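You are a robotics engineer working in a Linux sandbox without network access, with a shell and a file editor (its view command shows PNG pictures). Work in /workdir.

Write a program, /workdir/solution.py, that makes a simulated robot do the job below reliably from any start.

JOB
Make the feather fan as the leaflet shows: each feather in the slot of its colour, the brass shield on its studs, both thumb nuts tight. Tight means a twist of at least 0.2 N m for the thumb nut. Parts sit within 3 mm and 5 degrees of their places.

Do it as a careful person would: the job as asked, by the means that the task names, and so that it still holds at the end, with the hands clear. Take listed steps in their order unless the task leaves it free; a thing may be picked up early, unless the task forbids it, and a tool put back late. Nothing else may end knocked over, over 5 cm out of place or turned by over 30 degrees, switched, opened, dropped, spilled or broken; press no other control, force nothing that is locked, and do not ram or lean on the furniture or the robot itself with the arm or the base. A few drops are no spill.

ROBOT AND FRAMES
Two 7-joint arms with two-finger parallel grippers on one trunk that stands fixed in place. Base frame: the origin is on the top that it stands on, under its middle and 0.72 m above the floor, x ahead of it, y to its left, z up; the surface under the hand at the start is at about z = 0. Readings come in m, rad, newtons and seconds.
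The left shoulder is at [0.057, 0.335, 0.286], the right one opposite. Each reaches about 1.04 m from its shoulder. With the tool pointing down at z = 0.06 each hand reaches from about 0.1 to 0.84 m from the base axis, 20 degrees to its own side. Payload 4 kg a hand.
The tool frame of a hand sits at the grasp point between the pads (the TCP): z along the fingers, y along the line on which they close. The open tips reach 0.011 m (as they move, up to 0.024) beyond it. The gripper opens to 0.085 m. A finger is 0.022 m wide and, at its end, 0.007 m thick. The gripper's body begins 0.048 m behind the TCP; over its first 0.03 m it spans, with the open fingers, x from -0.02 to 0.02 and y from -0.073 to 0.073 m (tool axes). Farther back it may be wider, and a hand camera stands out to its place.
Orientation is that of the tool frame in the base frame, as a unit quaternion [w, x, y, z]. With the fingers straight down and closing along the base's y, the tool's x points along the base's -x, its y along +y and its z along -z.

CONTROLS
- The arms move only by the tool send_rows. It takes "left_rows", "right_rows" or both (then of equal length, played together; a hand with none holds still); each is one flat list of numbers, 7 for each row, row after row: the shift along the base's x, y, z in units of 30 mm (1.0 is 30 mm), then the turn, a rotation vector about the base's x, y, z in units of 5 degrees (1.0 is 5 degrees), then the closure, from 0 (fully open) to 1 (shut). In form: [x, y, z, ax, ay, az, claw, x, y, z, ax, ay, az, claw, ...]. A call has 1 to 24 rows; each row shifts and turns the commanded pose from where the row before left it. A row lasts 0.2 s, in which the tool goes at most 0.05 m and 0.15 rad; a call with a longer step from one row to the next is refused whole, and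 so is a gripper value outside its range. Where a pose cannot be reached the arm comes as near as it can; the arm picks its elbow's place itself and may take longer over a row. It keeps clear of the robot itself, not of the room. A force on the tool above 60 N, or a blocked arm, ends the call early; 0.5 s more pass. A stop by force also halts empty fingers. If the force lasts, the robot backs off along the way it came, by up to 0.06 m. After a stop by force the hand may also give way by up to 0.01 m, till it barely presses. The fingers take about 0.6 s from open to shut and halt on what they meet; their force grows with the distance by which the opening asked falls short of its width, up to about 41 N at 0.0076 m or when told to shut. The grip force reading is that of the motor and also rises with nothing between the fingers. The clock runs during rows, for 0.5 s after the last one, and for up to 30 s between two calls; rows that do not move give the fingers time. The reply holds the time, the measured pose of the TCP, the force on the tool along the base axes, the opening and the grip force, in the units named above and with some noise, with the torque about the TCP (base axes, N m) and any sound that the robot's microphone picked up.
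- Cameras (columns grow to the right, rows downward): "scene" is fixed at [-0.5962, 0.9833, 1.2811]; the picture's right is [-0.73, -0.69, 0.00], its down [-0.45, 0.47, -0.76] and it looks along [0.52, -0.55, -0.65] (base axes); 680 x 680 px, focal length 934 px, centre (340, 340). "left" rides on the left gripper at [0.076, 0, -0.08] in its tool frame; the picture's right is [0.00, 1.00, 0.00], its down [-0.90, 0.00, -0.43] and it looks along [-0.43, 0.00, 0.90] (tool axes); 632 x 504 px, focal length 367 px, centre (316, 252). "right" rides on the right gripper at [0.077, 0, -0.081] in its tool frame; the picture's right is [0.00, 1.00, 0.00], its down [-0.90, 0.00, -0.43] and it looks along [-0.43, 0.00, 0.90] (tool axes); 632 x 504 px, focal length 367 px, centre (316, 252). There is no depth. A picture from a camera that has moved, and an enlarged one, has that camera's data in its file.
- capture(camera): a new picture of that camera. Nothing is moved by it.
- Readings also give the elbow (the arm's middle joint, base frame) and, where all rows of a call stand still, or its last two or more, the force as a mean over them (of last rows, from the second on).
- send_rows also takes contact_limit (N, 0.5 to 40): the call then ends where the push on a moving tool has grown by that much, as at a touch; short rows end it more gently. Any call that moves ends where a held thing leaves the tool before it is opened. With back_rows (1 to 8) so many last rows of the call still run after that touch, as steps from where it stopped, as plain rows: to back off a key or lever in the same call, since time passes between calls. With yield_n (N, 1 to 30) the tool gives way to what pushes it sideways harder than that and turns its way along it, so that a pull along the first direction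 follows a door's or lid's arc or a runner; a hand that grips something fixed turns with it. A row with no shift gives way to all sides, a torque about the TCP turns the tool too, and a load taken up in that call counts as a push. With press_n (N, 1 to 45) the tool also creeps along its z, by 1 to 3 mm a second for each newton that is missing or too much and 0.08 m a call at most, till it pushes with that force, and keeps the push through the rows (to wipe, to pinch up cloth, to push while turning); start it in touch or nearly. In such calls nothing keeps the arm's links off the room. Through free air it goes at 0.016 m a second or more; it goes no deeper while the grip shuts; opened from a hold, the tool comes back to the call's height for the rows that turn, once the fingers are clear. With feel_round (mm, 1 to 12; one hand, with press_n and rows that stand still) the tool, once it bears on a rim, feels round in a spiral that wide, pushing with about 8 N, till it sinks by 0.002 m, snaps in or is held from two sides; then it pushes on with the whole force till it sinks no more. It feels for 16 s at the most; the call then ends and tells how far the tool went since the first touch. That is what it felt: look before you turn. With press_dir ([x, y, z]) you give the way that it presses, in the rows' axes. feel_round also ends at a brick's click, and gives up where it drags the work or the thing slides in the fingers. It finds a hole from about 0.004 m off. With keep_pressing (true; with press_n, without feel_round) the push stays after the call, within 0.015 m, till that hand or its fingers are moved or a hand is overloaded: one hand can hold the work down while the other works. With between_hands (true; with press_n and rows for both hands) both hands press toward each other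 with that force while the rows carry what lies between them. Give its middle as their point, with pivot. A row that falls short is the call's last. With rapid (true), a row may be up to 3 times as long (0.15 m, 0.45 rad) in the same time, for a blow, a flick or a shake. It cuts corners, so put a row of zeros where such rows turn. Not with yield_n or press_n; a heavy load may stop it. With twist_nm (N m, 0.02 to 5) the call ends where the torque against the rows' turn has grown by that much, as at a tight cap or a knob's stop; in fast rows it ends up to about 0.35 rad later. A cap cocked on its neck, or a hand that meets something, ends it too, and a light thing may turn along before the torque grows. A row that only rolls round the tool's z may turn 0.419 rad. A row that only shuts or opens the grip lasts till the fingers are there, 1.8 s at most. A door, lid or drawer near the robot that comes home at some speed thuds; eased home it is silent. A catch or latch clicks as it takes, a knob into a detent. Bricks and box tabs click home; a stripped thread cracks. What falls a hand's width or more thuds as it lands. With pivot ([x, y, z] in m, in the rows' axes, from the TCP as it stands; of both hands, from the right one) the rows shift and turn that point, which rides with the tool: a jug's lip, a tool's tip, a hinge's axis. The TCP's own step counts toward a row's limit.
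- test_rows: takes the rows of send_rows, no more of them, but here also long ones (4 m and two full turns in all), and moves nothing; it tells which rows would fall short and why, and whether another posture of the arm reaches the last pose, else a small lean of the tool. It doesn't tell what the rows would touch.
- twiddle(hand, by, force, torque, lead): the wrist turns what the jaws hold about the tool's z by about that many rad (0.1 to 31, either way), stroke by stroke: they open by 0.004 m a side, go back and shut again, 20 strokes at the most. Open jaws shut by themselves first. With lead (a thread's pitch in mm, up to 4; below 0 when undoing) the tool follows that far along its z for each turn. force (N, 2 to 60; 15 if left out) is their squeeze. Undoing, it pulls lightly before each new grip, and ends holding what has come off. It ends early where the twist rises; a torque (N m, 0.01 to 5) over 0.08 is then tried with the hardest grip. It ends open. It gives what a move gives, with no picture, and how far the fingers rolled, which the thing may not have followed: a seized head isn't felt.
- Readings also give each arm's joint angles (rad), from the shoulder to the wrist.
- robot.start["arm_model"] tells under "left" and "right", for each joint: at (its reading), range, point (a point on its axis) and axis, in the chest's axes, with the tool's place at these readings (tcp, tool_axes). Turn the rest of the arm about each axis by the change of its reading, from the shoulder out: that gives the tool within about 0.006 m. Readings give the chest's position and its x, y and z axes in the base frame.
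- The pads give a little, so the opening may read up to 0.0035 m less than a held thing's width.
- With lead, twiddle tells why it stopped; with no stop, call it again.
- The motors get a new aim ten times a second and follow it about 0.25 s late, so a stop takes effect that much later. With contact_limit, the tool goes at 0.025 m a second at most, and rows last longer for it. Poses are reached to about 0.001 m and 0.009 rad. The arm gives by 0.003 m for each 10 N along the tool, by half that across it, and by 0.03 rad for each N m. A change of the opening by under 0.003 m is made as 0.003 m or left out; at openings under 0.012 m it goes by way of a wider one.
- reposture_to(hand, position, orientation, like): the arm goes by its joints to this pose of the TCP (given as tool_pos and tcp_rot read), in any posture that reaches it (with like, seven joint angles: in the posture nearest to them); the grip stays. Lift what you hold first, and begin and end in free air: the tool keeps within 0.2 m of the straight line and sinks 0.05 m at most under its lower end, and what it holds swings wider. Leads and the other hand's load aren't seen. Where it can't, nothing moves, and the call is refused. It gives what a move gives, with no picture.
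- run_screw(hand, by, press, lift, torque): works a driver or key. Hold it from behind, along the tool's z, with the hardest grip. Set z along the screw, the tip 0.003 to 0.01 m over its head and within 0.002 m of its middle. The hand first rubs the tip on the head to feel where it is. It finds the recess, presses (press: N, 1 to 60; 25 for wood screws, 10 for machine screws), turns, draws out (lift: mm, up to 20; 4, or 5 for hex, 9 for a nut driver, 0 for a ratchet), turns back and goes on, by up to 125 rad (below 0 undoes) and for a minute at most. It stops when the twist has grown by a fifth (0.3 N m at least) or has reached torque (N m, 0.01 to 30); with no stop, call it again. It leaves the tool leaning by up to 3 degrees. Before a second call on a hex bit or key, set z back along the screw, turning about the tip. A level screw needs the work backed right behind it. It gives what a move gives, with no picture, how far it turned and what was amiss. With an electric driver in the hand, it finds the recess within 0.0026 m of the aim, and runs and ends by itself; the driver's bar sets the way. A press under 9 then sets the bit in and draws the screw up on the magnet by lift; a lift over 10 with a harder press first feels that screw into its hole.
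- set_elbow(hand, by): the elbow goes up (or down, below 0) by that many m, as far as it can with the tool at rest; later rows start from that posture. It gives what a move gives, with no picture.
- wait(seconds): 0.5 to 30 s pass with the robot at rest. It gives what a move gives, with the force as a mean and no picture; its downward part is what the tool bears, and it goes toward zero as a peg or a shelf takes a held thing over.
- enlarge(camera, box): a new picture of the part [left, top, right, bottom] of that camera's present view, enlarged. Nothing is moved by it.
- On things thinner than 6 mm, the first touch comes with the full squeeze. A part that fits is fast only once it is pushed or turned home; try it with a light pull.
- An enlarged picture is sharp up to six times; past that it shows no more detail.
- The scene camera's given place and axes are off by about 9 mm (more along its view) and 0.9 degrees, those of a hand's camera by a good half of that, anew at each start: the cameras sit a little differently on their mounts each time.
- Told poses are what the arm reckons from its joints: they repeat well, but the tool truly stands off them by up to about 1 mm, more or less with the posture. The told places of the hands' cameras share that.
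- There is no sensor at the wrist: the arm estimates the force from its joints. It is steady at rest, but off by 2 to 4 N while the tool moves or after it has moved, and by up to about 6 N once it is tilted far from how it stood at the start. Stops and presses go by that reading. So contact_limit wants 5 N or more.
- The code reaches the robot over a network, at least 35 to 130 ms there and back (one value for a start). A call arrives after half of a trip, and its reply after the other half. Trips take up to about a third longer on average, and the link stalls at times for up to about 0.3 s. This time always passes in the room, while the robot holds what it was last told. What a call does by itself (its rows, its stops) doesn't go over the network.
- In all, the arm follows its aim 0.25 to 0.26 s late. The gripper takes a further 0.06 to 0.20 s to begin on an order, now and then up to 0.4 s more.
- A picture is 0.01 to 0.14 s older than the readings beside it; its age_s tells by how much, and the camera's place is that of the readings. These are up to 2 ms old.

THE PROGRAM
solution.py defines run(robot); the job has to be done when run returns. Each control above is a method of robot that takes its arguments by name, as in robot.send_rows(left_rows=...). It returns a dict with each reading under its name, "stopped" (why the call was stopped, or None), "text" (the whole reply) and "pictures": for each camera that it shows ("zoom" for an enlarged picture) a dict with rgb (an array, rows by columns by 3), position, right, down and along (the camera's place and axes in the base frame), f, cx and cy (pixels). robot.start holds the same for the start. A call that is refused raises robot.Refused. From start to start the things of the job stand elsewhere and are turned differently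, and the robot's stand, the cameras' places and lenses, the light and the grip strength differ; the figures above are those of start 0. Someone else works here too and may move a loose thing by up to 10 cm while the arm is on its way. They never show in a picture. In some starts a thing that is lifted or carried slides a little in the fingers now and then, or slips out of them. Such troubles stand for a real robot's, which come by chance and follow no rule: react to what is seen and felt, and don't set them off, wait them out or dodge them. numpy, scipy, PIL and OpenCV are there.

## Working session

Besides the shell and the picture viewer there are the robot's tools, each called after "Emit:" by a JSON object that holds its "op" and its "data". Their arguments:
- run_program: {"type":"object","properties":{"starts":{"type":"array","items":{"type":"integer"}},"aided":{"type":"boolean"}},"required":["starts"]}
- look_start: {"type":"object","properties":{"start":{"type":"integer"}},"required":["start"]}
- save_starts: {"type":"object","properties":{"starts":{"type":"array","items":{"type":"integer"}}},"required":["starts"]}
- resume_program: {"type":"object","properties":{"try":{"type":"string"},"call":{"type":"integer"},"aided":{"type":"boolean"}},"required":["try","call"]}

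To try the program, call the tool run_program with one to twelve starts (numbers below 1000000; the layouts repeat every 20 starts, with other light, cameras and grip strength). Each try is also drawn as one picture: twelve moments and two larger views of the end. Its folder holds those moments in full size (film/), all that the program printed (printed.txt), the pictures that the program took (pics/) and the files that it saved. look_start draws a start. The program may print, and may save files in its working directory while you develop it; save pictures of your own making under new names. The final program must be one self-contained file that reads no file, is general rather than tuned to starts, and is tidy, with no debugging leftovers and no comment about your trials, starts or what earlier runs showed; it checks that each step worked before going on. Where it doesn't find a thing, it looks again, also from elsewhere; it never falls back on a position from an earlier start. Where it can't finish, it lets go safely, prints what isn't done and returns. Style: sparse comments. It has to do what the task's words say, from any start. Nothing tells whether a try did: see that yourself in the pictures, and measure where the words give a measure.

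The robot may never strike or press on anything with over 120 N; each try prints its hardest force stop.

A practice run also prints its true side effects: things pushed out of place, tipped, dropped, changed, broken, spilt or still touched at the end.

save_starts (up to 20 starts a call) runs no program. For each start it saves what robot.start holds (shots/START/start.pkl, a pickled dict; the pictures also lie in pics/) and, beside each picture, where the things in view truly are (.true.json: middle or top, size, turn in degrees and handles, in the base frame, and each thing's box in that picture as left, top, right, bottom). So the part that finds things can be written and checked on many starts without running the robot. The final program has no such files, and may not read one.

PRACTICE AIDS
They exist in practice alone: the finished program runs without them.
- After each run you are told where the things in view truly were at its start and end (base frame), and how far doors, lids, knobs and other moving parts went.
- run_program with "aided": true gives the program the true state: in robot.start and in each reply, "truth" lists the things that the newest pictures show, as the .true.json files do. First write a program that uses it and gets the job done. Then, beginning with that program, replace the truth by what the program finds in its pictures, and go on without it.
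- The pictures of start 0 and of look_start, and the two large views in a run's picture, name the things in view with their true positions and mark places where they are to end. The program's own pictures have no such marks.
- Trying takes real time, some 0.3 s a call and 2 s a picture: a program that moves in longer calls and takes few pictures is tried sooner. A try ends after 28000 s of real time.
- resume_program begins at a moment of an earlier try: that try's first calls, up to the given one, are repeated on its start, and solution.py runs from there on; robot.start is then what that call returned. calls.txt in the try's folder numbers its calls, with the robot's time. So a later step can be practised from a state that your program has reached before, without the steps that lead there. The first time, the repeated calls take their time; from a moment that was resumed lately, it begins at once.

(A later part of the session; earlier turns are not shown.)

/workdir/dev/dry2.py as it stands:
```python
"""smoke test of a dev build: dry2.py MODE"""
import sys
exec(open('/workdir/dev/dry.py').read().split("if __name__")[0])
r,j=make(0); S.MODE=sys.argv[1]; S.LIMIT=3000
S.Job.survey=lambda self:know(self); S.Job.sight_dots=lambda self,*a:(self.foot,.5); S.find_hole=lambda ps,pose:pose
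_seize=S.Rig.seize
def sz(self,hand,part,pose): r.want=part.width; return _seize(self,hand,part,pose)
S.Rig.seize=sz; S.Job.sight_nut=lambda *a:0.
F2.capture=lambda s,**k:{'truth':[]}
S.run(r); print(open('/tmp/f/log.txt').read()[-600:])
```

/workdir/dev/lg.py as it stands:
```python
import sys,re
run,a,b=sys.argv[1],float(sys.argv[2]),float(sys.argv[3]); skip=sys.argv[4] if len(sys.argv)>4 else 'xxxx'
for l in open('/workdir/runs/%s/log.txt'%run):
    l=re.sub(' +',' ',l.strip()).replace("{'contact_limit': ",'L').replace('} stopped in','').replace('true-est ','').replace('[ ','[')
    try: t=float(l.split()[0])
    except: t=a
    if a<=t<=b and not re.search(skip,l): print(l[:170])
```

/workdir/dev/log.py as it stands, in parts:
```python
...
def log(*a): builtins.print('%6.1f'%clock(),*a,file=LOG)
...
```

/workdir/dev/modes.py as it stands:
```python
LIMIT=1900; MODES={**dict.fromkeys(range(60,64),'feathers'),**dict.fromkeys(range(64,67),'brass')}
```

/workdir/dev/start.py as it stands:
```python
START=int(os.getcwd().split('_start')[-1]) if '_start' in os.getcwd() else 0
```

Emit:
{"op": "run_program", "data": {"starts": [55,56,57,58,59,60,61,62,63,64,65,66], "aided": true}}

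```text
start 55: the program ran to its end; ended at 1238 s after 384 calls; force stops 0; side effects: none; picture: runs/024_start55/film.png
truly, at the start (base frame, m): marble fan foot middle [0.31, 0.085, 0.045], turned -90.0 degrees; red feather middle [0.3, 0.389, 0.098], turned -90.0 degrees; green feather middle [0.38, 0.419, 0.098], turned -90.0 degrees; brown feather middle [0.3, 0.265, 0.098], turned -90.0 degrees; brown feather middle [0.38, 0.295, 0.098], turned -90.0 degrees; green feather middle [0.38, 0.357, 0.098], turned -90.0 degrees; red feather middle [0.3, 0.327, 0.098], turned -90.0 degrees; yellow feather middle [0.38, -0.265, 0.076], turned -90.0 degrees; blue feather middle [0.3, -0.235, 0.076], turned -90.0 degrees; white feather middle [0.38, -0.327, 0.076], turned -90.0 degrees; blue feather middle [0.3, -0.359, 0.076], turned -90.0 degrees; yellow feather middle [0.3, -0.297, 0.076], turned -90.0 degrees; brass shield middle [0.215, -0.29, 0.044], turned -90.0 degrees; thumb nut middle [0.215, 0.27, 0.016], turned -90.0 degrees; thumb nut middle [0.215, 0.34, 0.016], turned -90.0 degrees; feather fan leaflet middle [0.595, -0.3, 0.133], turned -90.0 degrees
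truly, at the end (base frame, m): marble fan foot middle [0.31, 0.085, 0.045], turned -90.0 degrees; red feather middle [0.359, -0.009, 0.111], turned -90.0 degrees; green feather middle [0.38, 0.419, 0.098], turned -90.0 degrees; brown feather middle [0.3, 0.265, 0.098], turned -90.0 degrees; brown feather middle [0.38, 0.295, 0.098], turned -90.0 degrees; green feather middle [0.372, 0.005, 0.134], turned -90.0 degrees; red feather middle [0.3, 0.327, 0.098], turned -90.0 degrees; yellow feather middle [0.38, -0.265, 0.076], turned -90.0 degrees; blue feather middle [0.3, -0.235, 0.076], turned -90.0 degrees; white feather middle [0.38, -0.327, 0.076], turned -90.0 degrees; blue feather middle [0.3, -0.359, 0.076], turned -90.0 degrees; yellow feather middle [0.3, -0.297, 0.076], turned -90.0 degrees; brass shield middle [0.215, -0.29, 0.044], turned -90.0 degrees; thumb nut middle [0.215, 0.27, 0.016], turned -90.0 degrees; thumb nut middle [0.215, 0.34, 0.016], turned -90.0 degrees; feather fan leaflet middle [0.595, -0.3, 0.133], turned -90.0 degrees
Not done: the long feathers, the short feathers, the shield, putting on the first thumb nut, tightening the first thumb nut, putting on the second thumb nut, tightening the second thumb nut

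start 56: the program ran to its end; ended at 1000 s after 485 calls; force stops 0; side effects: none; picture: runs/024_start56/film.png
truly, at the start (base frame, m): marble fan foot middle [0.31, 0.085, 0.045], turned -90.0 degrees; red feather middle [0.3, 0.389, 0.098], turned -90.0 degrees; green feather middle [0.38, 0.419, 0.098], turned -90.0 degrees; brown feather middle [0.3, 0.265, 0.098], turned -90.0 degrees; brown feather middle [0.38, 0.295, 0.098], turned -90.0 degrees; green feather middle [0.38, 0.357, 0.098], turned -90.0 degrees; red feather middle [0.3, 0.327, 0.098], turned -90.0 degrees; yellow feather middle [0.38, -0.265, 0.076], turned -90.0 degrees; blue feather middle [0.3, -0.235, 0.076], turned -90.0 degrees; white feather middle [0.38, -0.327, 0.076], turned -90.0 degrees; blue feather middle [0.3, -0.359, 0.076], turned -90.0 degrees; yellow feather middle [0.3, -0.297, 0.076], turned -90.0 degrees; brass shield middle [0.215, -0.29, 0.044], turned -90.0 degrees; thumb nut middle [0.215, 0.27, 0.016], turned -90.0 degrees; thumb nut middle [0.215, 0.34, 0.016], turned -90.0 degrees; feather board middle [0.33, 0.0, 0.016], turned -90.0 degrees
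truly, at the end (base frame, m): marble fan foot middle [0.31, 0.085, 0.045], turned -90.0 degrees; red feather middle [0.358, -0.009, 0.111], turned -90.0 degrees; green feather middle [0.359, 0.146, 0.132], turned -90.0 degrees; brown feather middle [0.358, 0.109, 0.144], turned -90.0 degrees; brown feather middle [0.358, 0.061, 0.144], turned -90.0 degrees; green feather middle [0.358, 0.024, 0.132], turned -90.0 degrees; red feather middle [0.363, 0.179, 0.111], turned -90.0 degrees; yellow feather middle [0.329, 0.15, 0.104], turned -90.0 degrees; blue feather middle [0.3, -0.235, 0.076], turned -90.0 degrees; white feather middle [0.38, -0.327, 0.076], turned -90.0 degrees; blue feather middle [0.3, -0.358, 0.076], turned -90.0 degrees; yellow feather middle [0.3, -0.297, 0.076], turned -90.0 degrees; brass shield middle [0.215, -0.29, 0.044], turned -90.0 degrees; thumb nut middle [0.215, 0.27, 0.016], turned -90.0 degrees; thumb nut middle [0.215, 0.34, 0.016], turned -90.0 degrees; blue duster middle [0.587, 0.42, 0.018], its own corners [[0.578, 0.432, 0.001], [0.553, 0.339, 0.001], [0.671, 0.401, 0.001], [0.606, 0.533, 0.001]], 28% lying open
Not done: the short feathers, the shield, putting on the first thumb nut, tightening the first thumb nut, putting on the second thumb nut, tightening the second thumb nut

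start 57: the program ran to its end; ended at 1273 s after 593 calls; force stops 0; side effects: none; picture: runs/024_start57/film.png
truly, at the start (base frame, m): marble fan foot middle [0.31, 0.085, 0.045], turned -90.0 degrees; red feather middle [0.3, 0.389, 0.098], turned -90.0 degrees; green feather middle [0.38, 0.419, 0.098], turned -90.0 degrees; brown feather middle [0.3, 0.265, 0.098], turned -90.0 degrees; brown feather middle [0.38, 0.295, 0.098], turned -90.0 degrees; green feather middle [0.38, 0.357, 0.098], turned -90.0 degrees; red feather middle [0.3, 0.327, 0.098], turned -90.0 degrees; yellow feather middle [0.38, -0.265, 0.076], turned -90.0 degrees; blue feather middle [0.3, -0.235, 0.076], turned -90.0 degrees; white feather middle [0.38, -0.327, 0.076], turned -90.0 degrees; blue feather middle [0.3, -0.359, 0.076], turned -90.0 degrees; yellow feather middle [0.3, -0.297, 0.076], turned -90.0 degrees; brass shield middle [0.215, -0.29, 0.044], turned -90.0 degrees; thumb nut middle [0.215, 0.27, 0.016], turned -90.0 degrees; thumb nut middle [0.215, 0.34, 0.016], turned -90.0 degrees; feather fan leaflet middle [0.595, -0.3, 0.133], turned -90.0 degrees
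truly, at the end (base frame, m): marble fan foot middle [0.309, 0.085, 0.045], turned -90.0 degrees; red feather middle [0.358, -0.008, 0.111], turned -90.0 degrees; green feather middle [0.358, 0.147, 0.132], turned -90.0 degrees; brown feather middle [0.358, 0.11, 0.144], turned -90.0 degrees; brown feather middle [0.356, 0.061, 0.144], turned -90.0 degrees; green feather middle [0.355, 0.024, 0.132], turned -90.0 degrees; red feather middle [0.355, 0.179, 0.111], turned -90.0 degrees; yellow feather middle [0.328, 0.151, 0.104], turned -90.0 degrees; blue feather middle [0.328, 0.121, 0.119], turned -90.0 degrees; white feather middle [0.328, 0.085, 0.124], turned -90.0 degrees; blue feather middle [0.33, 0.05, 0.119], turned -90.0 degrees; yellow feather middle [0.329, 0.02, 0.104], turned -90.0 degrees; brass shield middle [0.283, 0.086, 0.057], turned -90.0 degrees; thumb nut middle [0.271, 0.017, 0.04], turned -86.0 degrees; thumb nut middle [0.271, 0.153, 0.04], turned -126.0 degrees; blue duster middle [0.587, 0.42, 0.018], its own corners [[0.578, 0.432, 0.001], [0.553, 0.339, 0.001], [0.671, 0.401, 0.001], [0.606, 0.533, 0.001]], 28% lying open
The fan is finished.

start 58: the program ran to its end; ended at 1902 s after 886 calls; force stops 0; side effects: mantel nut1 is still touched; picture: runs/024_start58/film.png
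truly, at the start (base frame, m): marble fan foot middle [0.31, 0.085, 0.045], turned -90.0 degrees; red feather middle [0.3, 0.389, 0.098], turned -90.0 degrees; green feather middle [0.38, 0.419, 0.098], turned -90.0 degrees; brown feather middle [0.3, 0.265, 0.098], turned -90.0 degrees; brown feather middle [0.38, 0.295, 0.098], turned -90.0 degrees; green feather middle [0.38, 0.357, 0.098], turned -90.0 degrees; red feather middle [0.3, 0.327, 0.098], turned -90.0 degrees; yellow feather middle [0.38, -0.265, 0.076], turned -90.0 degrees; blue feather middle [0.3, -0.235, 0.076], turned -90.0 degrees; white feather middle [0.38, -0.327, 0.076], turned -90.0 degrees; blue feather middle [0.3, -0.359, 0.076], turned -90.0 degrees; yellow feather middle [0.3, -0.297, 0.076], turned -90.0 degrees; brass shield middle [0.215, -0.29, 0.044], turned -90.0 degrees; thumb nut middle [0.215, 0.27, 0.016], turned -90.0 degrees; thumb nut middle [0.215, 0.34, 0.016], turned -90.0 degrees; feather fan leaflet middle [0.595, -0.3, 0.133], turned -90.0 degrees
truly, at the end (base frame, m): marble fan foot middle [0.31, 0.085, 0.045], turned -90.0 degrees; red feather middle [0.363, -0.009, 0.111], turned 90.0 degrees; green feather middle [0.355, 0.023, 0.132], turned -90.0 degrees; brown feather middle [0.358, 0.109, 0.144], turned -90.0 degrees; brown feather middle [0.355, 0.06, 0.144], turned -90.0 degrees; green feather middle [0.359, 0.146, 0.132], turned -90.0 degrees; red feather middle [0.363, 0.179, 0.111], turned -90.0 degrees; yellow feather middle [0.329, 0.15, 0.104], turned -90.0 degrees; blue feather middle [0.331, 0.12, 0.119], turned -90.0 degrees; white feather middle [0.332, 0.084, 0.124], turned -90.0 degrees; blue feather middle [0.332, 0.049, 0.119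], turned -90.0 degrees; yellow feather middle [0.329, 0.019, 0.104], turned -90.0 degrees; brass shield middle [0.285, 0.085, 0.057], turned -90.0 degrees; thumb nut middle [0.272, 0.017, 0.04], turned -80.0 degrees; thumb nut middle [0.272, 0.153, 0.041], turned -5.0 degrees; feather board middle [0.33, 0.0, 0.016], turned -90.0 degrees
natural too long

start 59: the program ran to its end; ended at 1311 s after 614 calls; force stops 0; side effects: none; picture: runs/024_start59/film.png
truly, at the start (base frame, m): marble fan foot middle [0.31, 0.085, 0.045], turned -90.0 degrees; red feather middle [0.3, 0.389, 0.098], turned -90.0 degrees; green feather middle [0.38, 0.419, 0.098], turned -90.0 degrees; brown feather middle [0.3, 0.265, 0.098], turned -90.0 degrees; brown feather middle [0.38, 0.295, 0.098], turned -90.0 degrees; green feather middle [0.38, 0.357, 0.098], turned -90.0 degrees; red feather middle [0.3, 0.327, 0.098], turned -90.0 degrees; yellow feather middle [0.38, -0.265, 0.076], turned -90.0 degrees; blue feather middle [0.3, -0.235, 0.076], turned -90.0 degrees; white feather middle [0.38, -0.327, 0.076], turned -90.0 degrees; blue feather middle [0.3, -0.359, 0.076], turned -90.0 degrees; yellow feather middle [0.3, -0.297, 0.076], turned -90.0 degrees; brass shield middle [0.215, -0.29, 0.044], turned -90.0 degrees; thumb nut middle [0.215, 0.27, 0.016], turned -90.0 degrees; thumb nut middle [0.215, 0.34, 0.016], turned -90.0 degrees; blue duster middle [0.587, 0.42, 0.018], its own corners [[0.578, 0.432, 0.001], [0.553, 0.339, 0.001], [0.671, 0.401, 0.001], [0.606, 0.533, 0.001]], 28% lying open
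truly, at the end (base frame, m): marble fan foot middle [0.31, 0.084, 0.045], turned -90.0 degrees; red feather middle [0.358, -0.01, 0.111], turned -90.0 degrees; green feather middle [0.355, 0.145, 0.132], turned -90.0 degrees; brown feather middle [0.359, 0.108, 0.144], turned -90.0 degrees; brown feather middle [0.359, 0.06, 0.144], turned -90.0 degrees; green feather middle [0.355, 0.022, 0.132], turned -90.0 degrees; red feather middle [0.362, 0.178, 0.111], turned -90.0 degrees; yellow feather middle [0.329, 0.149, 0.104], turned -90.0 degrees; blue feather middle [0.33, 0.119, 0.119], turned -90.0 degrees; white feather middle [0.326, 0.084, 0.124], turned -90.0 degrees; blue feather middle [0.332, 0.048, 0.119], turned -90.0 degrees; yellow feather middle [0.331, 0.018, 0.104], turned -90.0 degrees; brass shield middle [0.285, 0.084, 0.057], turned -90.0 degrees; thumb nut middle [0.272, 0.016, 0.04], turned -88.0 degrees; thumb nut middle [0.272, 0.152, 0.04], turned -102.0 degrees; blue duster middle [0.587, 0.42, 0.018], its own corners [[0.578, 0.432, 0.001], [0.553, 0.339, 0.001], [0.671, 0.401, 0.001], [0.606, 0.533, 0.001]], 28% lying open
The fan is finished.

start 60: the program ran to its end; ended at 1903 s after 744 calls; force stops 0; side effects: none; picture: runs/024_start60/film.png
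truly, at the start (base frame, m): marble fan foot middle [0.31, 0.085, 0.045], turned -90.0 degrees; red feather middle [0.3, 0.389, 0.098], turned -90.0 degrees; green feather middle [0.38, 0.419, 0.098], turned -90.0 degrees; brown feather middle [0.3, 0.265, 0.098], turned -90.0 degrees; brown feather middle [0.38, 0.295, 0.098], turned -90.0 degrees; green feather middle [0.38, 0.357, 0.098], turned -90.0 degrees; red feather middle [0.3, 0.327, 0.098], turned -90.0 degrees; yellow feather middle [0.38, -0.265, 0.076], turned -90.0 degrees; blue feather middle [0.3, -0.235, 0.076], turned -90.0 degrees; white feather middle [0.38, -0.327, 0.076], turned -90.0 degrees; blue feather middle [0.3, -0.359, 0.076], turned -90.0 degrees; yellow feather middle [0.3, -0.297, 0.076], turned -90.0 degrees; brass shield middle [0.215, -0.29, 0.044], turned -90.0 degrees; thumb nut middle [0.215, 0.27, 0.016], turned -90.0 degrees; thumb nut middle [0.215, 0.34, 0.016], turned -90.0 degrees; feather fan leaflet middle [0.602, -0.293, 0.133], turned -90.0 degrees
truly, at the end (base frame, m): marble fan foot middle [0.31, 0.085, 0.045], turned -90.0 degrees; red feather middle [0.355, -0.009, 0.111], turned -90.0 degrees; green feather middle [0.36, 0.146, 0.132], turned -90.0 degrees; brown feather middle [0.359, 0.109, 0.144], turned -90.0 degrees; brown feather middle [0.357, 0.061, 0.144], turned -90.0 degrees; green feather middle [0.355, 0.024, 0.132], turned 90.0 degrees; red feather middle [0.364, 0.183, 0.113], turned -90.0 degrees; yellow feather middle [0.329, 0.15, 0.104], turned -90.0 degrees; blue feather middle [0.351, 0.29, 0.014], turned 29.0 degrees; white feather middle [0.343, -0.216, 0.014], turned -15.0 degrees; blue feather middle [0.33, 0.121, 0.119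], turned -90.0 degrees; yellow feather middle [0.329, 0.02, 0.104], turned -90.0 degrees; brass shield middle [0.215, -0.29, 0.044], turned -90.0 degrees; thumb nut middle [0.215, 0.27, 0.016], turned -90.0 degrees; thumb nut middle [0.215, 0.34, 0.016], turned -90.0 degrees; feather fan leaflet middle [0.602, -0.293, 0.133], turned -90.0 degrees
feathers too long

start 61: the program ran to its end; ended at 1249 s after 529 calls; force stops 0; side effects: none; picture: runs/024_start61/film.png
truly, at the start (base frame, m): marble fan foot middle [0.31, 0.085, 0.045], turned -90.0 degrees; red feather middle [0.3, 0.389, 0.098], turned -90.0 degrees; green feather middle [0.38, 0.419, 0.098], turned -90.0 degrees; brown feather middle [0.3, 0.265, 0.098], turned -90.0 degrees; brown feather middle [0.38, 0.295, 0.098], turned -90.0 degrees; green feather middle [0.38, 0.357, 0.098], turned -90.0 degrees; red feather middle [0.3, 0.327, 0.098], turned -90.0 degrees; yellow feather middle [0.38, -0.265, 0.076], turned -90.0 degrees; blue feather middle [0.3, -0.235, 0.076], turned -90.0 degrees; white feather middle [0.38, -0.327, 0.076], turned -90.0 degrees; blue feather middle [0.3, -0.359, 0.076], turned -90.0 degrees; yellow feather middle [0.3, -0.297, 0.076], turned -90.0 degrees; brass shield middle [0.215, -0.29, 0.044], turned -90.0 degrees; thumb nut middle [0.215, 0.27, 0.016], turned -90.0 degrees; thumb nut middle [0.215, 0.34, 0.016], turned -90.0 degrees; blue duster middle [0.587, 0.42, 0.018], its own corners [[0.578, 0.432, 0.001], [0.553, 0.339, 0.001], [0.671, 0.402, 0.001], [0.605, 0.533, 0.001]], 28% lying open
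truly, at the end (base frame, m): marble fan foot middle [0.31, 0.085, 0.045], turned -90.0 degrees; red feather middle [0.358, -0.009, 0.111], turned -90.0 degrees; green feather middle [0.359, 0.146, 0.132], turned -90.0 degrees; brown feather middle [0.355, 0.109, 0.144], turned -90.0 degrees; brown feather middle [0.357, 0.061, 0.144], turned -90.0 degrees; green feather middle [0.356, 0.024, 0.132], turned -90.0 degrees; red feather middle [0.357, 0.179, 0.111], turned -90.0 degrees; yellow feather middle [0.331, 0.02, 0.104], turned -90.0 degrees; blue feather middle [0.271, -0.075, 0.024], turned 150.0 degrees; white feather middle [0.38, -0.327, 0.076], turned -90.0 degrees; blue feather middle [0.3, -0.359, 0.076], turned -90.0 degrees; yellow feather middle [0.3, -0.297, 0.076], turned -90.0 degrees; brass shield middle [0.215, -0.29, 0.044], turned -90.0 degrees; thumb nut middle [0.215, 0.27, 0.016], turned -90.0 degrees; thumb nut middle [0.215, 0.34, 0.016], turned -90.0 degrees; blue duster middle [0.587, 0.42, 0.018], its own corners [[0.578, 0.432, 0.001], [0.553, 0.339, 0.001], [0.671, 0.402, 0.001], [0.605, 0.533, 0.001]], 28% lying open
feathers ok False

start 62: the program ran to its end; ended at 1901 s after 753 calls; force stops 0; side effects: none; picture: runs/024_start62/film.png
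truly, at the start (base frame, m): marble fan foot middle [0.31, 0.085, 0.045], turned -90.0 degrees; red feather middle [0.3, 0.389, 0.098], turned -90.0 degrees; green feather middle [0.38, 0.419, 0.098], turned -90.0 degrees; brown feather middle [0.3, 0.265, 0.098], turned -90.0 degrees; brown feather middle [0.38, 0.295, 0.098], turned -90.0 degrees; green feather middle [0.38, 0.357, 0.098], turned -90.0 degrees; red feather middle [0.3, 0.327, 0.098], turned -90.0 degrees; yellow feather middle [0.38, -0.265, 0.076], turned -90.0 degrees; blue feather middle [0.3, -0.235, 0.076], turned -90.0 degrees; white feather middle [0.38, -0.327, 0.076], turned -90.0 degrees; blue feather middle [0.3, -0.359, 0.076], turned -90.0 degrees; yellow feather middle [0.3, -0.297, 0.076], turned -90.0 degrees; brass shield middle [0.215, -0.29, 0.044], turned -90.0 degrees; thumb nut middle [0.215, 0.27, 0.016], turned -90.0 degrees; thumb nut middle [0.215, 0.34, 0.016], turned -90.0 degrees; feather fan leaflet middle [0.606, -0.282, 0.133], turned -90.0 degrees
truly, at the end (base frame, m): marble fan foot middle [0.31, 0.085, 0.045], turned -90.0 degrees; green feather middle [0.358, 0.146, 0.132], turned -90.0 degrees; brown feather middle [0.357, 0.109, 0.144], turned -90.0 degrees; brown feather middle [0.359, 0.061, 0.144], turned -90.0 degrees; green feather middle [0.355, 0.024, 0.132], turned -90.0 degrees; red feather middle [0.356, 0.179, 0.111], turned -90.0 degrees; yellow feather middle [0.267, 0.389, 0.014], turned 15.0 degrees; blue feather middle [0.331, 0.049, 0.119], turned -90.0 degrees; white feather middle [0.38, -0.327, 0.076], turned -90.0 degrees; blue feather middle [0.3, -0.359, 0.076], turned -90.0 degrees; yellow feather middle [0.055, -0.063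, 0.005], turned 125.0 degrees; brass shield middle [0.215, -0.29, 0.044], turned -90.0 degrees; thumb nut middle [0.215, 0.27, 0.016], turned -90.0 degrees; thumb nut middle [0.215, 0.34, 0.016], turned -90.0 degrees; feather board middle [0.33, 0.0, 0.016], turned -90.0 degrees; feather fan leaflet middle [0.606, -0.282, 0.133], turned -90.0 degrees
feathers too long

start 63: the program ran to its end; ended at 1903 s after 583 calls; force stops 0; side effects: none; picture: runs/024_start63/film.png
truly, at the start (base frame, m): marble fan foot middle [0.31, 0.085, 0.045], turned -90.0 degrees; red feather middle [0.3, 0.389, 0.098], turned -90.0 degrees; green feather middle [0.38, 0.419, 0.098], turned -90.0 degrees; brown feather middle [0.3, 0.265, 0.098], turned -90.0 degrees; brown feather middle [0.38, 0.295, 0.098], turned -90.0 degrees; green feather middle [0.38, 0.357, 0.098], turned -90.0 degrees; red feather middle [0.3, 0.327, 0.098], turned -90.0 degrees; yellow feather middle [0.38, -0.265, 0.076], turned -90.0 degrees; blue feather middle [0.3, -0.235, 0.076], turned -90.0 degrees; white feather middle [0.38, -0.327, 0.076], turned -90.0 degrees; blue feather middle [0.3, -0.359, 0.076], turned -90.0 degrees; yellow feather middle [0.3, -0.297, 0.076], turned -90.0 degrees; brass shield middle [0.215, -0.29, 0.044], turned -90.0 degrees; thumb nut middle [0.215, 0.27, 0.016], turned -90.0 degrees; thumb nut middle [0.215, 0.34, 0.016], turned -90.0 degrees; feather fan leaflet middle [0.602, -0.313, 0.133], turned -91.0 degrees
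truly, at the end (base frame, m): marble fan foot middle [0.31, 0.084, 0.045], turned -90.0 degrees; red feather middle [0.356, -0.01, 0.111], turned -90.0 degrees; green feather middle [0.38, 0.419, 0.098], turned -90.0 degrees; brown feather middle [0.3, 0.265, 0.098], turned -90.0 degrees; brown feather middle [0.396, -0.158, 0.014], turned 18.0 degrees; green feather middle [0.362, 0.023, 0.132], turned -90.0 degrees; red feather middle [0.3, 0.327, 0.098], turned -90.0 degrees; yellow feather middle [0.38, -0.265, 0.076], turned -90.0 degrees; blue feather middle [0.3, -0.235, 0.076], turned -90.0 degrees; white feather middle [0.38, -0.327, 0.076], turned -90.0 degrees; blue feather middle [0.3, -0.359, 0.076], turned -90.0 degrees; yellow feather middle [0.3, -0.297, 0.076], turned -90.0 degrees; brass shield middle [0.215, -0.29, 0.044], turned -90.0 degrees; thumb nut middle [0.215, 0.27, 0.016], turned -90.0 degrees; thumb nut middle [0.215, 0.34, 0.016], turned -90.0 degrees; feather fan leaflet middle [0.602, -0.313, 0.133], turned -91.0 degrees
feathers too long

start 64: the program ran to its end; ended at 1543 s after 675 calls; force stops 0; side effects: none; picture: runs/024_start64/film.png
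truly, at the start (base frame, m): marble fan foot middle [0.31, 0.085, 0.045], turned -90.0 degrees; red feather middle [0.3, 0.389, 0.098], turned -90.0 degrees; green feather middle [0.38, 0.419, 0.098], turned -90.0 degrees; brown feather middle [0.3, 0.265, 0.098], turned -90.0 degrees; brown feather middle [0.38, 0.295, 0.098], turned -90.0 degrees; green feather middle [0.38, 0.357, 0.098], turned -90.0 degrees; red feather middle [0.3, 0.327, 0.098], turned -90.0 degrees; yellow feather middle [0.38, -0.265, 0.076], turned -90.0 degrees; blue feather middle [0.3, -0.235, 0.076], turned -90.0 degrees; white feather middle [0.38, -0.327, 0.076], turned -90.0 degrees; blue feather middle [0.3, -0.359, 0.076], turned -90.0 degrees; yellow feather middle [0.3, -0.297, 0.076], turned -90.0 degrees; brass shield middle [0.215, -0.29, 0.044], turned -90.0 degrees; thumb nut middle [0.215, 0.27, 0.016], turned -90.0 degrees; thumb nut middle [0.215, 0.34, 0.016], turned -90.0 degrees; feather fan leaflet middle [0.595, -0.3, 0.133], turned -90.0 degrees
truly, at the end (base frame, m): marble fan foot middle [0.31, 0.085, 0.045], turned -90.0 degrees; red feather middle [0.3, 0.389, 0.098], turned -90.0 degrees; green feather middle [0.38, 0.419, 0.098], turned -90.0 degrees; brown feather middle [0.3, 0.265, 0.098], turned -90.0 degrees; brown feather middle [0.38, 0.295, 0.098], turned -90.0 degrees; green feather middle [0.38, 0.357, 0.098], turned -90.0 degrees; red feather middle [0.3, 0.327, 0.098], turned -90.0 degrees; yellow feather middle [0.38, -0.265, 0.076], turned -90.0 degrees; blue feather middle [0.3, -0.235, 0.076], turned -90.0 degrees; white feather middle [0.38, -0.327, 0.076], turned -90.0 degrees; blue feather middle [0.3, -0.359, 0.076], turned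 -90.0 degrees; yellow feather middle [0.3, -0.297, 0.076], turned -90.0 degrees; brass shield middle [0.285, 0.085, 0.058], turned -90.0 degrees; thumb nut middle [0.155, 0.175, 0.012], turned -119.0 degrees; thumb nut middle [0.272, 0.017, 0.046], turned 130.0 degrees; blue duster middle [0.587, 0.42, 0.018], its own corners [[0.578, 0.432, 0.001], [0.553, 0.339, 0.001], [0.671, 0.402, 0.001], [0.605, 0.533, 0.001]], 28% lying open
brass ok False

start 65: the program ran to its end; ended at 1514 s after 544 calls; force stops 0; side effects: none; picture: runs/024_start65/film.png
truly, at the start (base frame, m): marble fan foot middle [0.31, 0.085, 0.045], turned -90.0 degrees; red feather middle [0.3, 0.389, 0.098], turned -90.0 degrees; green feather middle [0.38, 0.419, 0.098], turned -90.0 degrees; brown feather middle [0.3, 0.265, 0.098], turned -90.0 degrees; brown feather middle [0.38, 0.295, 0.098], turned -90.0 degrees; green feather middle [0.38, 0.357, 0.098], turned -90.0 degrees; red feather middle [0.3, 0.327, 0.098], turned -90.0 degrees; yellow feather middle [0.38, -0.265, 0.076], turned -90.0 degrees; blue feather middle [0.3, -0.235, 0.076], turned -90.0 degrees; white feather middle [0.38, -0.327, 0.076], turned -90.0 degrees; blue feather middle [0.3, -0.359, 0.076], turned -90.0 degrees; yellow feather middle [0.3, -0.297, 0.076], turned -90.0 degrees; brass shield middle [0.215, -0.29, 0.044], turned -90.0 degrees; thumb nut middle [0.215, 0.27, 0.016], turned -90.0 degrees; thumb nut middle [0.215, 0.34, 0.016], turned -90.0 degrees; feather fan leaflet middle [0.595, -0.3, 0.133], turned -90.0 degrees
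truly, at the end (base frame, m): marble fan foot middle [0.31, 0.085, 0.045], turned -90.0 degrees; red feather middle [0.3, 0.389, 0.098], turned -90.0 degrees; green feather middle [0.38, 0.419, 0.098], turned -90.0 degrees; brown feather middle [0.3, 0.265, 0.098], turned -90.0 degrees; brown feather middle [0.38, 0.295, 0.098], turned -90.0 degrees; green feather middle [0.38, 0.357, 0.098], turned -90.0 degrees; red feather middle [0.3, 0.327, 0.098], turned -90.0 degrees; yellow feather middle [0.38, -0.265, 0.076], turned -90.0 degrees; blue feather middle [0.3, -0.235, 0.076], turned -90.0 degrees; white feather middle [0.38, -0.327, 0.076], turned -90.0 degrees; blue feather middle [0.3, -0.359, 0.076], turned -90.0 degrees; yellow feather middle [0.3, -0.297, 0.076], turned -90.0 degrees; brass shield middle [0.284, 0.086, 0.058], turned -90.0 degrees; thumb nut middle [0.272, 0.017, 0.046], turned -34.0 degrees; thumb nut middle [0.231, 0.077, 0.021], turned 83.0 degrees; blue duster middle [0.587, 0.42, 0.018], its own corners [[0.578, 0.432, 0.001], [0.553, 0.339, 0.001], [0.671, 0.401, 0.001], [0.606, 0.533, 0.001]], 28% lying open
brass ok False

start 66: the program ran to its end; ended at 693 s after 326 calls; force stops 0; side effects: none; picture: runs/024_start66/film.png
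truly, at the start (base frame, m): marble fan foot middle [0.31, 0.085, 0.045], turned -90.0 degrees; red feather middle [0.3, 0.389, 0.098], turned -90.0 degrees; green feather middle [0.38, 0.419, 0.098], turned -90.0 degrees; brown feather middle [0.3, 0.265, 0.098], turned -90.0 degrees; brown feather middle [0.38, 0.295, 0.098], turned -90.0 degrees; green feather middle [0.38, 0.357, 0.098], turned -90.0 degrees; red feather middle [0.3, 0.327, 0.098], turned -90.0 degrees; yellow feather middle [0.38, -0.265, 0.076], turned -90.0 degrees; blue feather middle [0.3, -0.235, 0.076], turned -90.0 degrees; white feather middle [0.38, -0.327, 0.076], turned -90.0 degrees; blue feather middle [0.3, -0.359, 0.076], turned -90.0 degrees; yellow feather middle [0.3, -0.297, 0.076], turned -90.0 degrees; brass shield middle [0.215, -0.29, 0.044], turned -90.0 degrees; thumb nut middle [0.215, 0.27, 0.016], turned -90.0 degrees; thumb nut middle [0.215, 0.34, 0.016], turned -90.0 degrees; blue duster middle [0.587, 0.42, 0.018], its own corners [[0.578, 0.432, 0.001], [0.553, 0.339, 0.001], [0.671, 0.401, 0.001], [0.606, 0.533, 0.001]], 28% lying open
truly, at the end (base frame, m): marble fan foot middle [0.31, 0.085, 0.045], turned -90.0 degrees; red feather middle [0.3, 0.389, 0.098], turned -90.0 degrees; green feather middle [0.38, 0.419, 0.098], turned -90.0 degrees; brown feather middle [0.3, 0.265, 0.098], turned -90.0 degrees; brown feather middle [0.38, 0.295, 0.098], turned -90.0 degrees; green feather middle [0.38, 0.357, 0.098], turned -90.0 degrees; red feather middle [0.302, 0.327, 0.098], turned -90.0 degrees; yellow feather middle [0.38, -0.265, 0.076], turned -90.0 degrees; blue feather middle [0.3, -0.235, 0.076], turned -90.0 degrees; white feather middle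 [0.38, -0.327, 0.076], turned -90.0 degrees; blue feather middle [0.3, -0.359, 0.076], turned -90.0 degrees; yellow feather middle [0.3, -0.297, 0.076], turned -90.0 degrees; brass shield middle [0.284, 0.084, 0.058], turned -90.0 degrees; thumb nut middle [0.272, 0.017, 0.046], turned -55.0 degrees; thumb nut middle [0.272, 0.153, 0.046], turned -13.0 degrees; blue duster middle [0.587, 0.42, 0.018], its own corners [[0.578, 0.432, 0.001], [0.553, 0.339, 0.001], [0.671, 0.401, 0.001], [0.606, 0.533, 0.001]], 28% lying open
brass ok True
```

```bash
cd /workdir/dev
for r in 55 56 58; do echo == $r; grep -E "MISHAP|REFUSED|Traceback" /workdir/runs/024_start$r/log.txt | sed 's/  */ /g' | cut -c1-130 | head -14; done; python lg.py 024_start55 150 330 'route|search' | cut -c1-140
```

```text
== 55
 139.5 REFUSED reposture_to it found no way there; nothing moved [0.04, -0.05, -0.71, 2.3, -2.2, -0.81, -0.75] [-1.29, -0.16, -0.3
 142.9 REFUSED reposture_to it found no way there; nothing moved [0.04, -0.05, -0.71, 2.3, -2.2, -0.81, -0.75] [-0.66, -0.11, -0.5
 187.2 MISHAP go the green feather slipped in the left hand [0.0, 0.0852]
 294.1 MISHAP sight_seated the green feather does not stand where it was put [0.02, 0.0852]
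 336.2 MISHAP sight_seated the green feather does not stand where it was put [0.02, 0.0852]
 529.0 MISHAP sight_seated the green feather does not stand where it was put [0.02, 0.0852]
 650.9 MISHAP sight_seated the green feather does not stand where it was put [0.02, 0.0852]
 692.8 MISHAP sight_seated the green feather does not stand where it was put [0.02, 0.0852]
 734.9 MISHAP sight_seated the green feather does not stand where it was put [0.02, 0.0852]
 777.1 MISHAP sight_seated the green feather does not stand where it was put [0.02, 0.0852]
1039.8 MISHAP recover a green feather is not to be found [0.02, 0.0852]
1227.0 MISHAP sight_seated the green feather does not stand where it was put [0.02, 0.0852]
== 56
 142.4 REFUSED reposture_to it found no way there; nothing moved [-0.23, 0.17, -1.11, 2.21, -2.33, -0.32, -0.25] [-1.23, -0.24, -0
 145.7 REFUSED reposture_to it found no way there; nothing moved [-0.23, 0.17, -1.11, 2.21, -2.33, -0.32, -0.25] [-0.78, -0.04, -0
 424.6 MISHAP go the right arm finds no way to [0.4 0.4 0.1] [0.0156, 0.0116]
 482.7 MISHAP go the right arm finds no way to [0.4 0.4 0.1] [0.0156, 0.0116]
 544.3 MISHAP go the right arm finds no way to [0.4 0.4 0.1] [0.0156, 0.0116]
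 604.3 MISHAP go the right arm finds no way to [0.4 0.4 0.1] [0.0156, 0.0116]
 663.7 MISHAP go the right arm finds no way to [0.4 0.4 0.1] [0.0156, 0.0116]
 725.5 MISHAP go the right arm finds no way to [0.4 0.4 0.1] [0.0156, 0.0116]
 787.8 MISHAP go the right arm finds no way to [0.4 0.4 0.1] [0.0156, 0.0116]
 855.0 MISHAP go the right arm finds no way to [0.4 0.4 0.1] [0.0156, 0.0116]
 916.2 MISHAP go the right arm finds no way to [0.4 0.4 0.1] [0.0156, 0.0116]
 974.9 MISHAP go the right arm finds no way to [0.4 0.4 0.1] [0.0156, 0.0116]
== 58
 139.9 REFUSED reposture_to it found no way there; nothing moved [-0.23, 0.17, -1.11, 2.21, -2.33, -0.31, -0.25] [-1.21, -0.23, -0
 143.1 REFUSED reposture_to it found no way there; nothing moved [-0.23, 0.17, -1.11, 2.21, -2.33, -0.31, -0.25] [-0.72, -0.03, -0
 151.9 MISHAP sight_socket the slot is not where it was [0.0117, 0.0851]
 163.3 REFUSED reposture_to it found no way there; nothing moved [-0.9, -0.01, -0.13, 2.18, -0.58, 1.11, -0.56] [0.13, 0.19, -0.62
 163.3 REFUSED reposture_to it found no way there; nothing moved [-0.38, 0.09, -0.37, 2.25, -1.23, 0.42, -0.53] [0.13, 0.19, -0.62
 234.8 MISHAP sight_socket the slot is not where it was [0.0117, 0.0851]
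 323.9 MISHAP sight_socket the slot is not where it was [0.0117, 0.0851]
 400.4 MISHAP sight_socket the slot is not where it was [0.0117, 0.0851]
 476.1 MISHAP sight_socket the slot is not where it was [0.0117, 0.0851]
 525.5 MISHAP insert the red feather does not go in [0.0117, 0.0851]
 629.6 MISHAP sight_socket the slot is not where it was [0.0121, 0.0851]
152.1 align 22 sight_tang<insert 0.49 [0.1 -0.1 0.2 -0.1 -0.3 0.1]
152.1 align 23 sight_tang<insert 0.49 [0. 0. -0. -0.1 -0. -0.1]
152.1 align 24 sight_socket<insert 0.34 [-1.1 -1.8 0. 0. 0. 0. ]
152.1 held [0.4 -1.4 -0.2] yaw -90.0 tilt 40 o 0.0116
157.7 IN u=-1.1
162.2 align 25 sight_seated<deliver 0.55 [-0.2 -0.8 -1.5 -0.3 -0. -0. ]
162.2 DONE [-0.3 -6.3 0. ] yaw -90.0 tilt 44
162.2 ## green [377.0, 359.0] -> -24 left (-165, 30) call 60 real 253
176.1 align 26 sight_racked<transfer 0.28 [2.6 -2.1 -0.3 0. 0. -0. ]
176.1 share 0.98 green
179.8 seized left (-165, 30) 0.0116 27.0
185.7 stop {} stopped (left hand): the held thing left the tool; the commanded pose is now the measured F [-0.2, -0.4, -1.3] o 0.0
187.2 MISHAP go the green feather slipped in the left hand [0.0, 0.0852]
187.2 the green feather slipped in the left hand
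187.2 # let_go call 72 real 288
191.1 # follow_foot call 74 real 293
201.9 align 27 sight_dots<follow_foot 0.54 [0.1 0.1 -0.1 0.1 -0. 0.2]
201.9 ODD [('green feather', [0.372, 0.005, 0.134], -90.0, 40), ('feather board', [0.33, 0.0, 0.016], -90.0, 0)]
201.9 # fill call 80 real 307
201.9 # recover call 80 real 307
222.8 align 28 recover<fill 0.15 [-1.5 2.1 0.7 -3. -4. -7.2]
274.4 align 29 recover<fill 0.21 [3. -2. 0.3 -0.3 -0.9 2. ]
274.4 # adopt call 98 real 403
274.4 ## green -24 -> -24 left (-15, 30) call 98 real 403
294.1 align 30 sight_seated<transfer 0.14 [-0.1 -0.1 -0.8 5.7 -0.5 0. ]
294.1 MISHAP sight_seated the green feather does not stand where it was put [0.02, 0.0852]
294.1 the green feather does not stand where it was put
294.1 # let_go call 103 real 424
297.1 # follow_foot call 104 real 428
311.8 align 31 sight_dots<follow_foot 0.53 [-0.3 -0.1 0.9 0. -0.1 0.4]
311.8 ODD [('green feather', [0.372, 0.005, 0.134], -90.0, 40), ('feather board', [0.33, 0.0, 0.016], -90.0, 0)]
311.8 # fill call 110 real 448
311.8 # recover call 110 real 448
```

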